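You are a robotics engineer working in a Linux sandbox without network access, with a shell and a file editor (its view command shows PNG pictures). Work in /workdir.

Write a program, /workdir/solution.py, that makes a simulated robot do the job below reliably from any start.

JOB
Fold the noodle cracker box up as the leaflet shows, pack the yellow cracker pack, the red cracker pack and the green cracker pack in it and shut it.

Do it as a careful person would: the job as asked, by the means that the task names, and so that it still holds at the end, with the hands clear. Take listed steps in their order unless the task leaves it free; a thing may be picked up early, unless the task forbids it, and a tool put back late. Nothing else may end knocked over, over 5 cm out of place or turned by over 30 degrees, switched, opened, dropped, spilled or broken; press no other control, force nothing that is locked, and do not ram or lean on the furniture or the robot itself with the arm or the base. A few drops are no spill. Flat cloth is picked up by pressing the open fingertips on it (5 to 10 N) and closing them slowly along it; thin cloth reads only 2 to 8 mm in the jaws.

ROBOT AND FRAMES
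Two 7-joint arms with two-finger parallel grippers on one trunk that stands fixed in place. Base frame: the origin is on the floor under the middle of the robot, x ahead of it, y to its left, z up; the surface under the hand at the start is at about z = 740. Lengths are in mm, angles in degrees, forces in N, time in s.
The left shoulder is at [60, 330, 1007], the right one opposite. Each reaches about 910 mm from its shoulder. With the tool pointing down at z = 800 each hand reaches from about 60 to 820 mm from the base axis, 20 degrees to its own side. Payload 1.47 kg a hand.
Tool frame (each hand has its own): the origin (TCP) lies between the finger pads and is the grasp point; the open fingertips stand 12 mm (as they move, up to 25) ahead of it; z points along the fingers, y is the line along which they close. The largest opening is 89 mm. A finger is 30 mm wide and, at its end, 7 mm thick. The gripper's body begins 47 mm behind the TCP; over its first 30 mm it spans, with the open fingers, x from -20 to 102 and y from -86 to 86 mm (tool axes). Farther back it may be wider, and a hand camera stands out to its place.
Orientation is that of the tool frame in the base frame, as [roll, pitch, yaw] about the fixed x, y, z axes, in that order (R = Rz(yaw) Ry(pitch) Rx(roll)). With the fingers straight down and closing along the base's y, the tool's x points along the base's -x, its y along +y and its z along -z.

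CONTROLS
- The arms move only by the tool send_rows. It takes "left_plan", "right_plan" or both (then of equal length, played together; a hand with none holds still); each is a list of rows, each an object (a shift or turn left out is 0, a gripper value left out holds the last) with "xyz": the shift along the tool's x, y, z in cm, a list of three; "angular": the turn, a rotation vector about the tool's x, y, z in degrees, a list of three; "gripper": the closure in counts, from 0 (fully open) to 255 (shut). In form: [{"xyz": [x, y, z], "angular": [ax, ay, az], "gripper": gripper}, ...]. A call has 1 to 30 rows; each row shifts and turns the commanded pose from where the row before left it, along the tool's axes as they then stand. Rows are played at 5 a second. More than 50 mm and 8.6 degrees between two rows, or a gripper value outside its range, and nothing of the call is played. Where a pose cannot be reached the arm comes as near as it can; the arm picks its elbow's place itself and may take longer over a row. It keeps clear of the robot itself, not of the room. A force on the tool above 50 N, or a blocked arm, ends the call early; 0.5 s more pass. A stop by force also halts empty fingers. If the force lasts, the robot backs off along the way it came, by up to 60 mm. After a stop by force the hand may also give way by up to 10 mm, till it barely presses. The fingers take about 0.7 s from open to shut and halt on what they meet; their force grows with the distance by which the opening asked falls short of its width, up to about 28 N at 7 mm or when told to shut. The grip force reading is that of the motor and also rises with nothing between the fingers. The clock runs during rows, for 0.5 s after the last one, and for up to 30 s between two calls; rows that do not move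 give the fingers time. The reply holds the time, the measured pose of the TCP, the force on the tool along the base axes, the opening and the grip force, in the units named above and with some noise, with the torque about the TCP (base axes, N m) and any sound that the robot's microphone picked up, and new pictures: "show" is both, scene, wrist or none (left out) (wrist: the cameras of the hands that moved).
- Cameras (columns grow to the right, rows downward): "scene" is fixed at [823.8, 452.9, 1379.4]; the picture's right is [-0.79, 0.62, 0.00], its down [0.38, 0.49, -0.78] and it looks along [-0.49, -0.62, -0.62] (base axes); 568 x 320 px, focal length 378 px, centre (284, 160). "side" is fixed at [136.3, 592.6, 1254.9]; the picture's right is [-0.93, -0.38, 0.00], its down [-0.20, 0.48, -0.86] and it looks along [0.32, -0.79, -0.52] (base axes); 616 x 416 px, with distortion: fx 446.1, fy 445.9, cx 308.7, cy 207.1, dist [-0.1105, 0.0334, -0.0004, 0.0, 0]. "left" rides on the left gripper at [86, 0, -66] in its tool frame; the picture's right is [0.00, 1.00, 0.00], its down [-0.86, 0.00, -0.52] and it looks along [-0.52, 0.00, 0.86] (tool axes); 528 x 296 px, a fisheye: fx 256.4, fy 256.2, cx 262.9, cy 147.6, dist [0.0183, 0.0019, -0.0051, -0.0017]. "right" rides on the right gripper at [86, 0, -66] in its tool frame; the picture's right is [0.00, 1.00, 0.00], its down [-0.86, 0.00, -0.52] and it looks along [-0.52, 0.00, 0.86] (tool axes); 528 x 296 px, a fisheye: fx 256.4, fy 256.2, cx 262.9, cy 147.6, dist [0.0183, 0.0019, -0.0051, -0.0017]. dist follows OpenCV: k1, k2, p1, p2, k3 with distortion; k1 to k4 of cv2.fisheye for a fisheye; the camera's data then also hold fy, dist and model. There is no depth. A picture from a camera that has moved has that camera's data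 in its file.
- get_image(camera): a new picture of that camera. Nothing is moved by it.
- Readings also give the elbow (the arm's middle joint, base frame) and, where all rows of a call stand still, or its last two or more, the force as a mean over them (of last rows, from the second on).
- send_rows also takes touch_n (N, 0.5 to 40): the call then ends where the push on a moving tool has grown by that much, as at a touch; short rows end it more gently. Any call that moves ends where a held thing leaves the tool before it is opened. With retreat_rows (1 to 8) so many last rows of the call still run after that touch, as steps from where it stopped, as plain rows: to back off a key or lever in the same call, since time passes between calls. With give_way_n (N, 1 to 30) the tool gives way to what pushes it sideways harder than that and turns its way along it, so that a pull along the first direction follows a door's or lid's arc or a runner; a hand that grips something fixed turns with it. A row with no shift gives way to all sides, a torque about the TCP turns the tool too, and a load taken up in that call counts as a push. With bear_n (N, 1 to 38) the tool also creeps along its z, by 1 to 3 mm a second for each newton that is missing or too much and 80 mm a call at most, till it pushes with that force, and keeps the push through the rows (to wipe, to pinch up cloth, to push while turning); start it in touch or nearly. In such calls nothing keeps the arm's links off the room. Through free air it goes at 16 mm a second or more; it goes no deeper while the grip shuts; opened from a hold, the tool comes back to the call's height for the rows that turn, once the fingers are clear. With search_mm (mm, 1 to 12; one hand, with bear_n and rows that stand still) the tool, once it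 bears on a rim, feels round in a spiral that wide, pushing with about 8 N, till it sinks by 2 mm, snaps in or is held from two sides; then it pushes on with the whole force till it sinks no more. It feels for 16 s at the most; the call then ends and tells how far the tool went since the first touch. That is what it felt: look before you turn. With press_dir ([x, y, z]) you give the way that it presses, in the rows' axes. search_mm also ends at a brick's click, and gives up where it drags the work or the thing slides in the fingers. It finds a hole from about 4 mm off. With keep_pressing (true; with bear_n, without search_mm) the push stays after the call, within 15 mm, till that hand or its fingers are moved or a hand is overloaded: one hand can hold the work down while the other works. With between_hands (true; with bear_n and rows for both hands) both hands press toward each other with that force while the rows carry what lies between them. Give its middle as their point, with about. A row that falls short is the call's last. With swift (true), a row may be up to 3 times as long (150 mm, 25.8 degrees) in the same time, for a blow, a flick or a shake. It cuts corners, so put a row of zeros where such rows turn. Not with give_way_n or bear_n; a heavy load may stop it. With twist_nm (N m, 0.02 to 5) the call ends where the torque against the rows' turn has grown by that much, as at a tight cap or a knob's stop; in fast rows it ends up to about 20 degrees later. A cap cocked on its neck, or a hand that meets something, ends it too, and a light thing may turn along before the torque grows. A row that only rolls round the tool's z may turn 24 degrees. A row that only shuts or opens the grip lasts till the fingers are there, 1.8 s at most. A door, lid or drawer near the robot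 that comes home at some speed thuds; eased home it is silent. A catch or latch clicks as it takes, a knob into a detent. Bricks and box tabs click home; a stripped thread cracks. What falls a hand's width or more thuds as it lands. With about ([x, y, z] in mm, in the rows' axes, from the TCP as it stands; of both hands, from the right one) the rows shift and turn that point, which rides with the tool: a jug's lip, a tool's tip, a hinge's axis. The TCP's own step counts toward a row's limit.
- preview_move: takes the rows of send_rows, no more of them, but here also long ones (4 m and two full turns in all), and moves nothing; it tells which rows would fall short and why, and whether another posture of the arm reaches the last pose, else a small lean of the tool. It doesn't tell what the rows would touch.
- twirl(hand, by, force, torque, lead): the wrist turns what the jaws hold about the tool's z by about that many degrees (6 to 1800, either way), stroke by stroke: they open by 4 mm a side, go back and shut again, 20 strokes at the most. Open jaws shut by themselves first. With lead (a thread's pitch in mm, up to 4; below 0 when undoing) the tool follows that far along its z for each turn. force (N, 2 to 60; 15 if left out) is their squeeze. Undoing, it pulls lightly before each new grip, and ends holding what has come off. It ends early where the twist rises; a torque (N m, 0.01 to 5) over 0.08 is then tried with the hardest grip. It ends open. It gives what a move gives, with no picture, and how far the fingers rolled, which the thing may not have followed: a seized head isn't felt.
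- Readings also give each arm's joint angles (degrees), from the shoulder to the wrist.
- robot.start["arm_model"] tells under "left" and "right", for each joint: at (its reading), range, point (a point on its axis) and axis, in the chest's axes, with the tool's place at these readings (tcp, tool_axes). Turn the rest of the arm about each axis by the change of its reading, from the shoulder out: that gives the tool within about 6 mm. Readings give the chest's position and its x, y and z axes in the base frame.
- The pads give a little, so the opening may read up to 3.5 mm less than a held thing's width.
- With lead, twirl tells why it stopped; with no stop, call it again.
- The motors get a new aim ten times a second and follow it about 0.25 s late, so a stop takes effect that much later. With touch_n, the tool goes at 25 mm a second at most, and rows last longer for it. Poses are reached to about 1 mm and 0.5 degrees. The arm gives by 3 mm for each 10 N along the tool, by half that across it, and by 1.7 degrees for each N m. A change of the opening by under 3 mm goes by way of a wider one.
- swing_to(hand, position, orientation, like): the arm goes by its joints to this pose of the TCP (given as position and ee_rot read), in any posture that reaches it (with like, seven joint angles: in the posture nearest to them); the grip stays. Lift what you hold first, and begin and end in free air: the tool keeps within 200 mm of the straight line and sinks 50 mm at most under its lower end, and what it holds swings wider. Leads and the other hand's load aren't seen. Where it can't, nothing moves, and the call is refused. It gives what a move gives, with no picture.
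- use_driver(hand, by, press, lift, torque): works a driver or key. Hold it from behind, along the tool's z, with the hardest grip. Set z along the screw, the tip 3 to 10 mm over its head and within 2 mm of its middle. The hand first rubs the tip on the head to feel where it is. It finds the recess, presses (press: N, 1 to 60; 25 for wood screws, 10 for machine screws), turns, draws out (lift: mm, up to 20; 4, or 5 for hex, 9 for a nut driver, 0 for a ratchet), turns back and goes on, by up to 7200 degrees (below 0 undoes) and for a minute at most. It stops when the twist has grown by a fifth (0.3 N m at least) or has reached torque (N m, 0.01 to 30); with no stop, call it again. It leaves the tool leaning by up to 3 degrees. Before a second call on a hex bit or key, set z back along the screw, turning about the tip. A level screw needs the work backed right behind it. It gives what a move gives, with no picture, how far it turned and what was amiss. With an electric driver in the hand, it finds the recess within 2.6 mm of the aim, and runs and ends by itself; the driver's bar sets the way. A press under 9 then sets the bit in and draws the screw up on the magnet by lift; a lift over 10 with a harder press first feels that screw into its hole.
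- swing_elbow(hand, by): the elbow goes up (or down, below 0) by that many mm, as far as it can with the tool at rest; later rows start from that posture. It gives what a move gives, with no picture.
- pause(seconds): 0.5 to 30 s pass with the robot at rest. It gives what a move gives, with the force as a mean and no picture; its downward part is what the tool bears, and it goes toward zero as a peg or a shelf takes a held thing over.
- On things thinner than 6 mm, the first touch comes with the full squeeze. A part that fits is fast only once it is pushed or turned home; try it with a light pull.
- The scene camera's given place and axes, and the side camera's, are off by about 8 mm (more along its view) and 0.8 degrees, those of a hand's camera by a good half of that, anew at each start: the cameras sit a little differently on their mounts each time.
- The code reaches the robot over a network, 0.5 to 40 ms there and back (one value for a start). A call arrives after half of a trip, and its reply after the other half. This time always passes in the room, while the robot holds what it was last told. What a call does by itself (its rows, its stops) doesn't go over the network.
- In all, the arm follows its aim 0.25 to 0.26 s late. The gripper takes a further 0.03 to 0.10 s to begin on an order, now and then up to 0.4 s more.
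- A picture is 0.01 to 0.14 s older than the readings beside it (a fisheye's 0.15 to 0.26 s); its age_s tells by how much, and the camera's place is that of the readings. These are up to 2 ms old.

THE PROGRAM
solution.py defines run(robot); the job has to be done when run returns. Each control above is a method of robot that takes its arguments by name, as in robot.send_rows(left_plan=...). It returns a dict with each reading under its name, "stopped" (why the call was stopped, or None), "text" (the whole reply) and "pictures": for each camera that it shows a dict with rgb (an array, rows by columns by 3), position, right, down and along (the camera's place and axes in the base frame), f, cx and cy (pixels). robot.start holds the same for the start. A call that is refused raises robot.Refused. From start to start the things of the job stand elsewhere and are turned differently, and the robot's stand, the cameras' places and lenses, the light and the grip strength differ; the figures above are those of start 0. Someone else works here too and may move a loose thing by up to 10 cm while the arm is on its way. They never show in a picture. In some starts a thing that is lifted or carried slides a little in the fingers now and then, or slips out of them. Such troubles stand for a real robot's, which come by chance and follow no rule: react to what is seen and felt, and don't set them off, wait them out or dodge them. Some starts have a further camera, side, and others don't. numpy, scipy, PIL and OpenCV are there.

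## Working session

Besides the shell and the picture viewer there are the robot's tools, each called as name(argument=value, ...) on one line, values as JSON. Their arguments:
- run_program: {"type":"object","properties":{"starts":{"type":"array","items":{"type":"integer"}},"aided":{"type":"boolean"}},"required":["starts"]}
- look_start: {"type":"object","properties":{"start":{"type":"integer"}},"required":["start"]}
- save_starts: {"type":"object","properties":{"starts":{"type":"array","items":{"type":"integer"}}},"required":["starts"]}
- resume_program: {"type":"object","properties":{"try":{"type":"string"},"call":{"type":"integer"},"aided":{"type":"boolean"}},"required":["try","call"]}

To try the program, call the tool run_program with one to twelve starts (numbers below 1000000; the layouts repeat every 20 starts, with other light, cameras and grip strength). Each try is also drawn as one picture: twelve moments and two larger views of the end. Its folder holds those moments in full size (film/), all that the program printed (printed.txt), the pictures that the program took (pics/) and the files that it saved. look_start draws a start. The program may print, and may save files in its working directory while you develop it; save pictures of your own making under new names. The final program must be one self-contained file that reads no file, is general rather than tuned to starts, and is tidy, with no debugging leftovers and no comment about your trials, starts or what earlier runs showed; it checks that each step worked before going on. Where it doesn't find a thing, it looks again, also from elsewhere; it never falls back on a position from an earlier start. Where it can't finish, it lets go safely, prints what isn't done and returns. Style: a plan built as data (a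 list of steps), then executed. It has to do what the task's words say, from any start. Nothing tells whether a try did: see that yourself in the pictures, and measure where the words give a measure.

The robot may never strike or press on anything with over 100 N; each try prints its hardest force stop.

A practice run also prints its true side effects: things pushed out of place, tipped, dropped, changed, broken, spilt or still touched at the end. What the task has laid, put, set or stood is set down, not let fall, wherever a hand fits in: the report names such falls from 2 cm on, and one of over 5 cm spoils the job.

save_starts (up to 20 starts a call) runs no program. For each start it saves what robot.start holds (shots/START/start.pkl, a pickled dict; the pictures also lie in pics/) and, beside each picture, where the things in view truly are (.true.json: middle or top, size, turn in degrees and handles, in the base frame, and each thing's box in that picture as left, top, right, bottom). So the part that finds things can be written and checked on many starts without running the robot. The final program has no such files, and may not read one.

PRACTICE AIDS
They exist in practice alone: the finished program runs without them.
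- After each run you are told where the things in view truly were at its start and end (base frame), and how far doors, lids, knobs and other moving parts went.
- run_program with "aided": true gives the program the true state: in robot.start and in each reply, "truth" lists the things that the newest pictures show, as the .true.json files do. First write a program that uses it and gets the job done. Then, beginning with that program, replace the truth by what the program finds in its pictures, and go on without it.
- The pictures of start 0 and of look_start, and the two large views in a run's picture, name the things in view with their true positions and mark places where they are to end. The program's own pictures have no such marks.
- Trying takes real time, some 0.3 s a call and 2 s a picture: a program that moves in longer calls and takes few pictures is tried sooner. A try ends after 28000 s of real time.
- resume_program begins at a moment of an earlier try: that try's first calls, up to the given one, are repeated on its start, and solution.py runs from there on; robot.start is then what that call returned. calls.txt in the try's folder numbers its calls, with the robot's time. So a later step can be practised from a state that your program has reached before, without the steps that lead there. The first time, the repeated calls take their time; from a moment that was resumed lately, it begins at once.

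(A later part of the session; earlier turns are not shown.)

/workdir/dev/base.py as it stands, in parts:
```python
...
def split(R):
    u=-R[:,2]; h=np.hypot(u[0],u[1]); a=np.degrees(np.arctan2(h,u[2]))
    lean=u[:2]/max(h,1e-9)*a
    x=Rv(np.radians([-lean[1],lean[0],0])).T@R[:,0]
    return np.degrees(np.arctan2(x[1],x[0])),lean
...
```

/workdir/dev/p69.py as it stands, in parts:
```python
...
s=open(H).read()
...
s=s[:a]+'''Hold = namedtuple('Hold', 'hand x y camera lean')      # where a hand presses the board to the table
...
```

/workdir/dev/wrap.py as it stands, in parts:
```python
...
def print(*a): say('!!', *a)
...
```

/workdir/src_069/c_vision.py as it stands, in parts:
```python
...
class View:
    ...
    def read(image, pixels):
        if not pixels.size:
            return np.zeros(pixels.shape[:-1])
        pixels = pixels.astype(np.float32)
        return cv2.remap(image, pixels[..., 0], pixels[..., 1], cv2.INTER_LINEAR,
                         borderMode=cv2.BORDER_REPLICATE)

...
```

```bash
cd /workdir; cat > dev/edge.py <<'E'
import re,glob,sys,collections
import numpy as np
rows=[]
for f in sorted(glob.glob('/workdir/runs/0[5-9][0-9]_*/log.txt')):
    run=f.split('/')[-2]
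    if int(run[:3])<int(sys.argv[1]): continue
    step=-1; seq=[]
    L=open(f).read().split('\n')
    i=0
    while i<len(L):
        l=L[i]
        if l.startswith('## ') and l[3].isdigit(): step=int(l.split()[1])
        if 'catch_edge' in l:
            seq=[]
            while i<len(L) and 'catch_edge' in L[i]:
                m=re.search(r'catch_edge:(\d+)\s+([LR])\[([^\]]*)\] F\[([^\]]*)\]',L[i]); 
                if m: seq.append((int(m.group(1)),np.array(m.group(3).split(),float),np.array(m.group(4).split(),float)))
                i+=1
            nxt=L[i] if i<len(L) else ''
            kind='pry' if 'pry' in nxt else 'stand'
            last=seq[-1][0]; push=[s for s in seq if s[0]==last]; pre=[s for s in seq if s[0]!=last]
            if pre: rows.append((step,kind,run,pre[-1][1][2]-2.75,pre[-1][2][2],[p[1][2]-2.75 for p in push],[np.hypot(*p[2][:2]) for p in push],[p[2][2] for p in push]))
            continue
        i+=1
for step in (3,4,7,13,14,15):
    g=[r for r in rows if r[0]==step and r[1]=='pry' and '067_start51' not in r[2]]
    bad=[r for r in g if r[6][-1]<7]
    print(step,len(g),'rode over',len(bad),'pre z',np.round(np.percentile([r[3] for r in g],[5,50,95]),1),'first z',np.round(np.percentile([r[5][0] for r in g],[5,50,95]),1), 'pre Fz',np.round(np.percentile([r[4] for r in g],[5,50,95]),1))
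    for r in bad: print('   ',r[2],round(r[3],1),r[4],np.round(r[5],1),np.round(r[6]),np.round(r[7]))
g=[r for r in rows if r[0]==3 and r[1]=='pry']
print('near side all:')
for r in sorted(g,key=lambda r:r[3]): print('  ',r[2][4:],'pre',round(r[3],1),r[4],'z',np.round(r[5],1),'F',np.round(r[6]),'Fz',np.round(r[7]))
E
python3 dev/edge.py 55 | cut -c1-150
```

```text
3 77 rode over 12 pre z [-0.5  0.1  0.9] first z [-0.6  0.4  3. ] pre Fz [-0.7  0.3  4.2]
    055_start40 0.1 0.1 [1.  0.8 3.2 4.  4. ] [7. 9. 1. 0. 1.] [ 4.  1.  3.  0. -0.]
    055_start52 1.2 0.3 [2.8 3.2 3.  3.8 3.8] [4. 3. 2. 1. 0.] [ 7.  4.  3.  0. -0.]
    055_start54 0.4 0.3 [3.2 3.6 3.2 3.6 3.8] [4. 2. 1. 2. 0.] [ 6.  2.  3.  0. -0.]
    056_start36 -0.0 0.4 [2.8 3.  3.4 4.  5.4] [2. 2. 1. 0. 0.] [3. 5. 3. 0. 0.]
    056_start52 -0.1 0.6 [3.  3.  3.2 3.2 3.4] [2. 3. 2. 1. 0.] [4. 4. 4. 4. 0.]
    056_start52 0.2 0.4 [3.  3.2 3.6 4.  5.6] [5. 2. 0. 0. 0.] [ 5.  4. -0.  0.  1.]
    057_start113 -0.1 0.5 [3.2 3.6 3.6 4.2 5.6] [2. 1. 1. 1. 1.] [ 4.  1.  1.  1. -0.]
    057_start52 -0.1 0.0 [2.8 3.2 3.2 3.4 3.6] [2. 4. 3. 2. 1.] [5. 5. 3. 4. 1.]
    067_start57 -0.8 -0.7 [3.  3.8 4.  4.2 5.9] [2. 1. 0. 1. 1.] [ 3.  0.  0.  0. -1.]
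    070_start211 0.2 -0.2 [3.  3.8 3.8 5.2 4.6] [2. 1. 1. 0. 0.] [ 2.  0. -1.  1. -1.]
    070_start211 0.5 0.4 [3.  3.4 3.8 4.8 5.2] [2. 0. 0. 1. 0.] [ 3.  1. -0. -0. -0.]
    070_start218 0.8 0.2 [2.3 3.2 3.8 4.  5.4] [3. 3. 1. 1. 1.] [ 4.  4.  0. -0. -0.]
4 54 rode over 0 pre z [0.4 0.7 1.1] first z [0.1 0.5 1.2] pre Fz [-0.6  1.3  3.6]
7 46 rode over 2 pre z [0.5 0.8 1. ] first z [0.1 0.4 1. ] pre Fz [0.2 1.6 3.5]
    057_start41 0.5 0.3 [1.  3.2 3.2 3.6 5.2] [2. 1. 2. 1. 1.] [-1.  3.  0.  0.  0.]
    057_start54 0.6 1.3 [1.  3.2 3.2 3.8 4. ] [4. 2. 2. 0. 0.] [1. 4. 4. 0. 0.]
13 36 rode over 0 pre z [0.4 0.6 0.9] first z [0.1 0.5 1.1] pre Fz [0.2 1.4 2.6]
14 37 rode over 1 pre z [0.4 0.6 1. ] first z [0.1 0.4 0.9] pre Fz [0.7 2.6 6.6]
    067_start25 0.6 0.1 [3.  3.6 4.  4.2 5.2] [3. 2. 0. 1. 1.] [ 4.  3. -0. -1. -0.]
15 38 rode over 2 pre z [0.4 0.5 1. ] first z [0.4 0.5 1.5] pre Fz [0.2 2.  4. ]
    055_start54 0.5 0.2 [1.5 3.  3.  2.8 3. ] [1. 3. 4. 4. 4.] [3. 5. 8. 7. 7.]
    057_start51 0.5 0.7 [1.3 3.  3.  3.  2.8] [3. 3. 4. 5. 3.] [-0.  6.  7.  7.  5.]
near side all:
   start51 pre -1.0 -0.3 z [1.3 0.8] F [ 6. 12.] Fz [-1.  1.]
   start21 pre -0.8 0.3 z [ 0.2 -0.  -0.5] F [ 4.  8. 12.] Fz [ 0. -1.  1.]
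   start57 pre -0.8 -0.7 z [3.  3.8 4.  4.2 5.9] F [2. 1. 0. 1. 1.] Fz [ 3.  0.  0.  0. -1.]
   start113 pre -0.6 -0.6 z [0.1 0.1 0. ] F [ 7. 10. 12.] Fz [1. 1. 1.]
   start55 pre -0.6 1.1 z [0.6 0.8 1.5 1.3 0.4] F [ 6.  8. 11. 11. 12.] Fz [ 0. -1.  0.  0.  0.]
   start54 pre -0.5 0.7 z [-0.1 -0.4 -0.5  0.   0.5] F [ 4.  8.  9. 10. 11.] Fz [ 2.  1.  1.  0. -0.]
   start54 pre -0.5 0.5 z [ 0.1  0.5  0.2 -0.5] F [ 4.  8. 10. 12.] Fz [ 0.  0. -0.  3.]
   start51 pre -0.5 0.0 z [-0.4  0.4 -0.2  0.2  1.2] F [ 4.  6. 10. 10. 12.] Fz [ 1.  0.  0.  0. -0.]
   start22 pre -0.5 -0.9 z [-0.6 -0.  -0.  -0.4] F [ 5.  8. 11. 11.] Fz [-0. -0. -1. -1.]
   start113 pre -0.4 -0.3 z [0.4 0.5 0.5 0.6 0.5] F [ 6.  7.  9. 11. 13.] Fz [0. 1. 0. 0. 0.]
   start36 pre -0.4 -0.2 z [0.5 0.5 0.5 1.  1.2] F [ 5.  9.  9. 11. 11.] Fz [ 0. -0.  0. -0. -1.]
   start216 pre -0.4 -0.3 z [0.1 0.1 0.4 0.6 1. ] F [ 5.  8. 10. 11. 12.] Fz [-1.  0.  1. -0.  0.]
   start51 pre -0.2 0.5 z [0.4 0.6 0.4 0.8] F [ 6.  7.  9. 12.] Fz [ 0. -0. -1. -1.]
   start21 pre -0.2 0.9 z [0.  0.1 0.8 0.8 0.8] F [ 5.  9.  8. 11. 12.] Fz [ 1.  0. -1. -0.  1.]
   start46 pre -0.2 -0.1 z [-0.5  0.4  0.8  0.2  0.2] F [ 6.  8. 10. 10. 12.] Fz [ 4. -1. -1. -1.  0.]
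   start52 pre -0.2 -0.7 z [ 0.5 -0.1 -0.4 -0.1 -0. ] F [ 5.  8. 10. 11. 11.] Fz [-0.  1. -0. -0. -0.]
   start113 pre -0.1 -0.5 z [0.2 0.6 0.6 1. ] F [ 5.  7. 10. 12.] Fz [ 0. -0. -1. -1.]
   start52 pre -0.1 0.6 z [3.  3.  3.2 3.2 3.4] F [2. 3. 2. 1. 0.] Fz [4. 4. 4. 4. 0.]
   start113 pre -0.1 0.5 z [3.2 3.6 3.6 4.2 5.6] F [2. 1. 1. 1. 1.] Fz [ 4.  1.  1.  1. -0.]
   start22 pre -0.1 0.8 z [0.8 0.8 0.6 0.6] F [ 5. 10.  9. 12.] Fz [2. 5. 3. 5.]
   start52 pre -0.1 0.0 z [2.8 3.2 3.2 3.4 3.6] F [2. 4. 3. 2. 1.] Fz [5. 5. 3. 4. 1.]
   start27 pre -0.1 0.0 z [0.4 0.  0.4 0.5] F [ 7.  9. 10. 12.] Fz [ 1.  1.  0. -0.]
   start57 pre -0.1 -0.9 z [0.5 0.5 0.8 0.5 1. ] F [ 3.  7.  8.  9. 12.] Fz [ 1.  0.  2.  1. -0.]
   start46 pre -0.0 0.5 z [0.8 0.5 0.6 0.5 0.4] F [ 6. 10. 10. 11. 12.] Fz [2. 4. 3. 2. 1.]
   start52 pre -0.0 -0.7 z [ 0.  -0.5  0.5  0.5] F [ 5.  9.  8. 12.] Fz [ 1.  0.  0. -0.]
   start36 pre -0.0 0.4 z [2.8 3.  3.4 4.  5.4] F [2. 2. 1. 0. 0.] Fz [3. 5. 3. 0. 0.]
   start51 pre -0.0 -0.5 z [0.5 0.4 0.8 0.4] F [ 5.  8.  9. 12.] Fz [ 1.  0. -0. -0.]
   start54 pre -0.0 -0.4 z [ 0.4 -0.2  0.5  0.5] F [ 7.  8. 10. 12.] Fz [ 3.  3. -0. -0.]
   start211 pre -0.0 -1.1 z [ 0.5 -0.1  0.  -0. ] F [ 6.  9. 10. 12.] Fz [ 0.  0. -0.  0.]
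   start218 pre -0.0 -0.3 z [-0.2 -0.   0.   0.1  0.6] F [ 5.  7.  9. 11. 12.] Fz [ 0.  0. -0.  0.  0.]
   start22 pre 0.0 1.0 z [-1.2 -0.5 -0.5 -0.5] F [ 6.  9. 11. 11.] Fz [ 0. -1.  0. -1.]
   start54 pre 0.0 0.3 z [ 0.6  0.1 -0. ] F [ 5. 11. 12.] Fz [1. 4. 6.]
   start51 pre 0.0 1.3 z [0.5 0.5 0.8 1.  1. ] F [ 4.  8. 10. 10. 12.] Fz [ 0. -0. -1.  1.  0.]
   start40 pre 0.0 0.4 z [-0.1 -0.   0.5  0.6  0.6] F [ 6.  7. 10. 10. 11.] Fz [ 2.  1. -0. -0. -0.]
   start55 pre 0.0 -0.2 z [-1.  -0.4  0.  -0.   0.1] F [ 5.  8. 10. 11. 12.] Fz [ 3.  0.  0.  0. -1.]
   start202 pre 0.0 0.1 z [ 0.2  0.8  0.  -0. ] F [ 5.  8. 10. 12.] Fz [-0. -0.  0.  1.]
   start40 pre 0.1 0.1 z [1.  0.8 3.2 4.  4. ] F [7. 9. 1. 0. 1.] Fz [ 4.  1.  3.  0. -0.]
   start113 pre 0.1 -0.3 z [ 0.2 -0.2  0.4  0.6  0.8] F [ 3.  6.  9. 10. 12.] Fz [-1.  0.  0. -1. -0.]
   start54 pre 0.1 -0.2 z [-0.2  0.5  1.7  1.3] F [ 5.  7.  9. 12.] Fz [ 1. -1. -1. -0.]
   start38 pre 0.1 0.3 z [0.8 1.  0.5 1. ] F [ 5.  8.  9. 11.] Fz [-0. -1.  1.  0.]
   start40 pre 0.1 -0.7 z [ 0.1 -0.   0.   0.1  0.5] F [ 5.  9. 10. 10. 13.] Fz [ 0.  1. -0. -0. -0.]
   start36 pre 0.2 1.2 z [-0.6  0.5 -0.   0.1] F [ 5.  9. 11. 11.] Fz [ 1. -0.  0. -1.]
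   start52 pre 0.2 0.4 z [3.  3.2 3.6 4.  5.6] F [5. 2. 0. 0. 0.] Fz [ 5.  4. -0.  0.  1.]
   start211 pre 0.2 -0.2 z [3.  3.8 3.8 5.2 4.6] F [2. 1. 1. 0. 0.] Fz [ 2.  0. -1.  1. -1.]
   start213 pre 0.2 0.6 z [ 0.2  0.1 -0.1  0.1  0.4] F [ 5.  6. 10. 10. 12.] Fz [3. 1. 1. 0. 1.]
   start54 pre 0.4 0.3 z [3.2 3.6 3.2 3.6 3.8] F [4. 2. 1. 2. 0.] Fz [ 6.  2.  3.  0. -0.]
   start22 pre 0.4 0.1 z [0.  0.5 1.  0.1] F [ 6.  9. 10. 12.] Fz [ 2.  0. -1.  0.]
   start51 pre 0.4 -0.1 z [-0.4  0.2  0.5  0.2] F [ 5. 10. 11. 11.] Fz [ 1.  1.  1. -0.]
   start52 pre 0.4 0.1 z [0.4 0.2 0.  0.2 0. ] F [ 5.  9. 11. 10. 12.] Fz [ 2.  3.  2.  0. -0.]
   start57 pre 0.5 0.6 z [-0.8  0.4 -0.1  1. ] F [ 5.  8. 10. 11.] Fz [ 0. -1. -1. -1.]
   start28 pre 0.5 3.9 z [ 0.4  0.2  0.  -0. ] F [ 6.  8. 10. 12.] Fz [6. 1. 2. 5.]
   start36 pre 0.5 -0.4 z [0.5 0.4 0.4 0.1] F [ 5.  7. 11. 12.] Fz [1. 2. 1. 2.]
   start46 pre 0.5 -0.9 z [-0.2 -0.1 -0.2  0.  -0.1] F [ 5.  7. 10. 11. 13.] Fz [ 2.  0.  0.  0. -1.]
   start49 pre 0.5 8.3 z [0.4 0.6 0. ] F [ 7.  9. 12.] Fz [6. 3. 6.]
   start46 pre 0.5 -0.5 z [ 0.1 -0.2 -0.1 -0.2] F [ 5.  9.  8. 12.] Fz [2. 3. 2. 3.]
   start40 pre 0.5 -0.1 z [0.8 0.2 0.4] F [ 7.  9. 12.] Fz [1. 2. 0.]
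   start44 pre 0.5 6.8 z [0.5 0.5 0.4] F [ 8.  7. 12.] Fz [7. 5. 5.]
   start49 pre 0.5 3.1 z [0.5 0.4 0.5 0.8 0.8] F [ 4.  7. 10. 11. 11.] Fz [ 1.  1.  1.  1. -0.]
   start44 pre 0.5 12.0 z [0.5 0.4] F [ 6. 12.] Fz [13.  9.]
   start211 pre 0.5 0.4 z [3.  3.4 3.8 4.8 5.2] F [2. 0. 0. 1. 0.] Fz [ 3.  1. -0. -0. -0.]
   start39 pre 0.6 2.5 z [0.1 0.4 0.  0.5 1.2] F [ 5.  9. 10. 10. 12.] Fz [ 1.  1. -1. -0. -1.]
   start25 pre 0.6 -0.3 z [0.5 0.4 1.  1.  0.8] F [ 5.  9.  9. 11. 11.] Fz [ 1. -0.  0.  0. -1.]
   start30 pre 0.6 1.7 z [ 0.5 -0.   0.4  0.1 -0.1] F [ 8. 10. 10. 11. 12.] Fz [3. 3. 1. 2. 2.]
   start38 pre 0.6 0.1 z [-0.   0.8  1.   1.   1. ] F [ 3.  7.  9. 10. 12.] Fz [-0. -1.  0. -1. -1.]
   start43 pre 0.6 1.2 z [0.5 0.1 0.1 0.2] F [ 5.  8.  9. 12.] Fz [1. 2. 2. 2.]
   start219 pre 0.6 1.5 z [0.2 0.2 0.  0.  0.1] F [ 6.  9. 10. 10. 11.] Fz [4. 3. 2. 2. 1.]
   start43 pre 0.8 2.2 z [ 0.5  0.   0.   0.  -0. ] F [ 1.  8. 10. 10. 13.] Fz [3. 5. 4. 3. 3.]
   start28 pre 0.8 1.1 z [0.4 0.  0.1 0.5 0.6] F [ 7. 10. 11. 11. 11.] Fz [ 3.  4.  3. -0.  1.]
   start55 pre 0.8 0.4 z [-0.2 -0.4  0.5  0.6  0.6] F [ 5.  7. 10. 10. 11.] Fz [ 1.  1. -1.  0. -0.]
   start28 pre 0.8 2.6 z [ 0.2  0.1 -0.1 -0.1] F [ 5. 10. 10. 12.] Fz [6. 6. 4. 6.]
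   start28 pre 0.8 3.9 z [0.5 0.1 0. ] F [ 7.  9. 11.] Fz [4. 3. 3.]
   start55 pre 0.8 -0.6 z [ 0.4  0.2  0.1  0.  -0.1] F [ 7.  9. 11. 11. 11.] Fz [3. 0. 1. 3. 2.]
   start39 pre 0.8 5.4 z [0.5 0.2] F [ 6. 11.] Fz [8. 6.]
   start39 pre 0.8 3.2 z [0.5 0.2] F [ 8. 11.] Fz [9. 7.]
   start218 pre 0.8 0.2 z [2.3 3.2 3.8 4.  5.4] F [3. 3. 1. 1. 1.] Fz [ 4.  4.  0. -0. -0.]
   start49 pre 1.0 3.3 z [0.5 0.1 0.5 0.2] F [ 7.  9.  9. 12.] Fz [3. 2. 5. 4.]
   start41 pre 1.0 0.6 z [ 0.4  0.   0.  -0.  -0. ] F [ 6. 11. 11. 11. 11.] Fz [2. 4. 1. 2. 2.]
   start113 pre 1.0 -0.2 z [ 0.1  0.  -0.1 -0.1] F [ 7. 10. 11. 14.] Fz [0. 1. 3. 1.]
   start52 pre 1.2 0.3 z [2.8 3.2 3.  3.8 3.8] F [4. 3. 2. 1. 0.] Fz [ 7.  4.  3.  0. -0.]
```

```bash
cd /workdir && ls && diff -r src src_069 && wc -l src/*.py
```

```text
__pycache__
dev
l.sh
log.txt
mk.sh
mkx.sh
pics
r.sh
runs
s.sh
shots
solution.py
src
src_052
src_053
src_055
src_056
src_057
src_067
src_069
start0
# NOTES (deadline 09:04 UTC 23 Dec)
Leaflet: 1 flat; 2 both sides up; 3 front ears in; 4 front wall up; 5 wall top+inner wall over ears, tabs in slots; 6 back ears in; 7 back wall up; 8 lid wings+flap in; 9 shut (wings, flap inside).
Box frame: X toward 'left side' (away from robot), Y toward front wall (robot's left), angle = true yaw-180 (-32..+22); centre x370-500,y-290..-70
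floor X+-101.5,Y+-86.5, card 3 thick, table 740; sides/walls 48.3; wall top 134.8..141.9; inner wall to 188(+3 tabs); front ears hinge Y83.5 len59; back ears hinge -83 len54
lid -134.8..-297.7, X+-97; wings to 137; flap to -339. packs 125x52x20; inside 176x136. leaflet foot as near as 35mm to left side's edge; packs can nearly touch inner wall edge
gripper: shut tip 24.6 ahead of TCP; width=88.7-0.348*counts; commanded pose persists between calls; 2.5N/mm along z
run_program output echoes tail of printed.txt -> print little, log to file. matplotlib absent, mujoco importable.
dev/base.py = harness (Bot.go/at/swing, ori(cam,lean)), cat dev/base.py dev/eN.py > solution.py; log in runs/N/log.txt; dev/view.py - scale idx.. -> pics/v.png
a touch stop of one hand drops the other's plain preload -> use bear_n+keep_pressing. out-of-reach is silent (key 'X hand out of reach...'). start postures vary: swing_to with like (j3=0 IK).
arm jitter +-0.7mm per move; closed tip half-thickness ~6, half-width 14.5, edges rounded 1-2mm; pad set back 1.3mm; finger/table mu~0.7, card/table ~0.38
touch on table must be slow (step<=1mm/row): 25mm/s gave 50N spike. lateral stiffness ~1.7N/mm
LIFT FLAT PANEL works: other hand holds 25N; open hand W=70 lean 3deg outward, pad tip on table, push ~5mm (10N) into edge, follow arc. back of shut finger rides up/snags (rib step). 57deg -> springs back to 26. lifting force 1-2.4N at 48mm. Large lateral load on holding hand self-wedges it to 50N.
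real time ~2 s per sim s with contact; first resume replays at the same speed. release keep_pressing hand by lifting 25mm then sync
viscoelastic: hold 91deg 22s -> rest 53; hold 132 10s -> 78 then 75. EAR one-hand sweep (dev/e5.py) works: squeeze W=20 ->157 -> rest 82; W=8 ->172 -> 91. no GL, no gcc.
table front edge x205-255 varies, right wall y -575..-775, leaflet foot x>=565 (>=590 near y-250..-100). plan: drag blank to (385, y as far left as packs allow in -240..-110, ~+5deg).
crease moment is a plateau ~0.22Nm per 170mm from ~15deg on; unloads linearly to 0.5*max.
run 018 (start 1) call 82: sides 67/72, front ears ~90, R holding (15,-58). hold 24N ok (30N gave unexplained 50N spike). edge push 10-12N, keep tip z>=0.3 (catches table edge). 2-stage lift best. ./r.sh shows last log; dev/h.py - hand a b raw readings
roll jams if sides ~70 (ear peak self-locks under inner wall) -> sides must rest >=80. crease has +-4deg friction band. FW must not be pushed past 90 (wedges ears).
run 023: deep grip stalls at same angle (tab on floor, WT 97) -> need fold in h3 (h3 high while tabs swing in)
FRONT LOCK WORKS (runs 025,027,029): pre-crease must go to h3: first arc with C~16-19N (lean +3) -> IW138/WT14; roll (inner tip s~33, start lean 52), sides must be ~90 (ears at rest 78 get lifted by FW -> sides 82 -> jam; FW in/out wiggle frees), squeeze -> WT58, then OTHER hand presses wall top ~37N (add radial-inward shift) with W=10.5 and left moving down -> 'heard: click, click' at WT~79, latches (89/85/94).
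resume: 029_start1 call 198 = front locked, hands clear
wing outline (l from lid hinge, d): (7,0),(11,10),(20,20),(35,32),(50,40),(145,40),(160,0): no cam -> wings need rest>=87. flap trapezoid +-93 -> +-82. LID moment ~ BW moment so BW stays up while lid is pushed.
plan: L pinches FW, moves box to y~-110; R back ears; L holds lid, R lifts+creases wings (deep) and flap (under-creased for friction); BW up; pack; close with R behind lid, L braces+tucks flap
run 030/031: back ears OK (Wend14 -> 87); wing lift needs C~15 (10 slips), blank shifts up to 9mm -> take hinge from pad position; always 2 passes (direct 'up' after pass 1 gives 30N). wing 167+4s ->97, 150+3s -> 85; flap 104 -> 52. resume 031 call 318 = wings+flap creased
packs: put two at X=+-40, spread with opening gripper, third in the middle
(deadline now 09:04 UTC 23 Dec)
flap 172+4s -> rest 100; wing 159+3s -> 93. reverse bending >14deg loses set. 033 call 340 = wings 93/97 + flap 100, flat. Pushing the lid corner with virgin BW folds LID only (BW 16). -> raise BW by pinching the near wing.
wing pinch raise works (e21; BW rest 36). box shoots away if unbraced at phi=65 -> L must press on front wall's top corner all the way. 036 call 360 = BW creased, R behind lid, L pinching
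  100 src/a_geom.py
  115 src/b_model.py
  360 src/c_vision.py
  264 src/d_arms.py
  142 src/e_hinge.py
  743 src/f_job.py
   61 src/g_plan.py
 1785 total
```

```bash
cd /workdir && cat src/e_hinge.py
```

```text
# --------------------------------------------------------------- lifting a flat panel

Hold = namedtuple('Hold', 'hand x y camera lean')      # where a hand presses the board to the table
FLOOR_HOLD = Hold('right', 15, -58, -90, (0, -12))

# How the other hand folds a panel: its camera's azimuth, its place along the crease, the panel's length,
# the pushes on the edge (at the start and the top of the first lift, and in the second), the angle to
# which it is pressed over, with what opening and for how long, and its usual and least angle at rest.
Lift = namedtuple('Lift', 'hold camera along length push overfold width seconds rest least')
SIDE_LIFT = dict(along=33, length=WALL, push=(12, 12, 7),
                 overfold=157, width=30, seconds=5, rest=85, least=72)
WING_LIFT = dict(along=-205, length=WING, push=(15, 15, 7),
                 overfold=106, width=40, seconds=0, rest=52, least=42)

# Board springs back to about half of its fold, so each panel is folded well past its place.
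# The wings alone are left springy: their push on the sides is what keeps the lid shut.
# A hard push makes the inner wall fold at its own crease, not at that of the wall top.
LIFTS = {
    'near side': Lift(Hold('left', 55, 68, 70, (10, 8)), -90, **SIDE_LIFT),
    'far side': Lift(Hold('right', -50, -5, -90, (-3, -14)), 90, **SIDE_LIFT),
    'inner wall': Lift(FLOOR_HOLD, 0, along=0, length=INNER, push=(13, 21, 13),
                       overfold=150, width=70, seconds=1.5, rest=77, least=55),
    'far wing': Lift(Hold('left', -30, -175, 80, (0, 12)), -90, **WING_LIFT),
    'near wing': Lift(Hold('left', 30, -175, 80, (0, 12)), -90, **WING_LIFT),
    'flap': Lift(Hold('left', 0, -185, 80, (0, 12)), 0, along=0, length=FLAP, push=(15, 15, 7),
                 overfold=172, width=40, seconds=4, rest=100, least=88),
}


class Hinge:
    """A crease that lies on the table, and the finger pad that folds the panel beyond it."""

    def __init__(self, arms, name):
        self.arms, self.lift, self.out = arms, LIFTS[name], PANELS[name].out
        self.hand, self.length = OTHER[self.lift.hold.hand], self.lift.length
        self.point = PANELS[name].crease + abs(np.cross(Z, self.out)) * self.lift.along

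    def pose(self, reach, height, width=70):
        axes = ori(self.lift.camera, 4.5 * self.out[:2])
        return pad_pose(self.point + self.out * reach + Z * height, axes, width, -self.out)

    def pad(self):
        """The reach and the height at which the end of the pad truly is."""
        pose = self.arms.actual(self.hand)
        end = pad_pose(pose.tip, pose.axes, pose.width, self.out).tip - self.point
        return end @ self.out, end[2]

    def push(self):
        return self.arms.force(self.hand) @ self.out

    def load(self):
        return np.linalg.norm(self.arms.force(self.hand))

    def catch_edge(self, edge, height, force):
        """Push the pad against the panel's cut edge; gives the reach and the height aimed at."""
        arms, hand = self.arms, self.hand
        arms.reach(hand, self.pose(edge + 7, height + 25), self.pose(edge + 7, height + 2.7), step=25)
        arms.reach(hand, self.pose(edge + 5, height), step=3)
        sag = -0.25 * cos(outward(hand, arms.aim[hand]) - arms.frame.heading - bearing(self.out))
        reach, level = edge - 4, 2 * height - self.pad()[1] + 3 * sag
        for _ in range(5):
            arms.go(hand, self.pose(reach, level), step=3)
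            if self.push() > force - 2:
                break
            more = min(4, (force - self.push()) / 1.8)
            reach, level = reach - more, level + sag * more + np.clip(height - self.pad()[1], 0, 0.8)
        return reach, level

    def pry(self):
        """Break the crease: the pad lifts the edge by friction; gives the angle it falls back to."""
        length, reached = self.length, 0
        reach, level = self.catch_edge(length, 0.3, self.lift.push[0] + 1)
        if self.load() < 6:     # a panel that gives way so easily is well off the table already
            self.arms.go(self.hand, self.pose(length + 10, 12), self.pose(length + 10, 36))
            return 35
        bite, force = length - reach, self.push()
        for angles in ((3, 6), (10, 14, 18), (22, 26, 30), (35, 39, 44)):
            wanted = np.interp(angles[-1], (4, 24), self.lift.push[:2])
            more, way = np.clip((wanted - force) / 1.3, -2, 5), []
            for t in angles:
                bite += more / len(angles)
                sunk = max(bite - 4, 0) * 0.7 * sin(max(t - 14, 0))
                way.append(self.pose((length - bite) * cos(t), level + length * sin(t) - sunk))
            self.arms.go(self.hand, *way, step=5)
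            if self.push() < 2.5:
                break
            reached = angles[-1]
            force = self.arms.force(self.hand) @ (self.out * cos(reached) + Z * sin(reached))
        self.arms.go(self.hand, self.pose(length - 6, 36), self.pose(length + 10, 36))
        return max(0, reached / 2 - 7)

    def stand_up(self, angle):
        """Push the panel upright from this angle, with the end of the pad well under its edge."""
        length, bite, felt = self.length, 0, 0
        edge, level = length * cos(angle), max(1.5, length * sin(angle) - 12)
        if angle < 35:
            reach, level = self.catch_edge(edge + 2, level, self.lift.push[2])
            bite = (self.pad()[0] - reach) / cos(angle)
            self.point = self.point + self.out * np.clip(self.pad()[0] - edge, -8, 8)
        else:
            self.arms.reach(self.hand, self.pose(edge + 16, 75), self.pose(edge + 16, level), step=25)
        for angles in ((17, 25, 33, 42), (52, 63, 75, 88)):
            way = [self.pose((length - bite) * cos(t) + 1.5 * sin(t),
                             min(level + (length - 0.5 * bite) * (sin(t) - sin(angle)), length - 11))
                   for t in angles if t > min(angle + 4, 80)]
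            if way:
                self.arms.go(self.hand, *way, step=6)
                felt = max(felt, self.load())
        check(angle >= 35 or felt > 2.2, 'the panel has slipped off the finger')

    def fold_over(self):
        """Press the upright panel over, keep it there, and let it come back."""
        arms, hand, lift = self.arms, self.hand, self.lift

        def on_face(t, deeper=0):
            radius = self.length - 9
            return self.pose(radius * cos(t) + 1.5 * sin(t),
                             1.5 + radius * sin(t) - 1.5 * cos(t) - deeper, lift.width)

        way = [on_face(t) for t in (110, 125, 140) if t < lift.overfold - 5]
        if way:
            arms.go(hand, *way, step=6)
        arms.go(hand, on_face(lift.overfold), step=3 if way else 6)
        deeper = 0
        for _ in range(2 if lift.seconds else 0):
            lag = self.pad()[1] - 1.5 - (self.length - 9) * sin(lift.overfold) + 1.5 * cos(lift.overfold)
            if lag < 1 or arms.force(hand)[2] > 22:
                break
            deeper += min(lag, 5)
            arms.go(hand, on_face(lift.overfold, deeper), step=2)
        arms.pause(lift.seconds)
        height = self.length - 7
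        arms.go(hand, *way[::-2], self.pose(0, height, 50), self.pose(30, height, 60), step=15)

    def lean_out(self):
        """Draw a side out a little with the inner finger, so that its ears swing clear of the floor."""
        self.arms.go(self.hand, self.pose(54, self.length - 7, 60), step=15)
        self.arms.go(self.hand, self.pose(63.5, self.length - 7, 60), step=4, settle=1)

    def leave(self):
        self.arms.go(self.hand, self.pose(33, self.length - 7, 60), self.pose(35, 75, 60), step=15)
```

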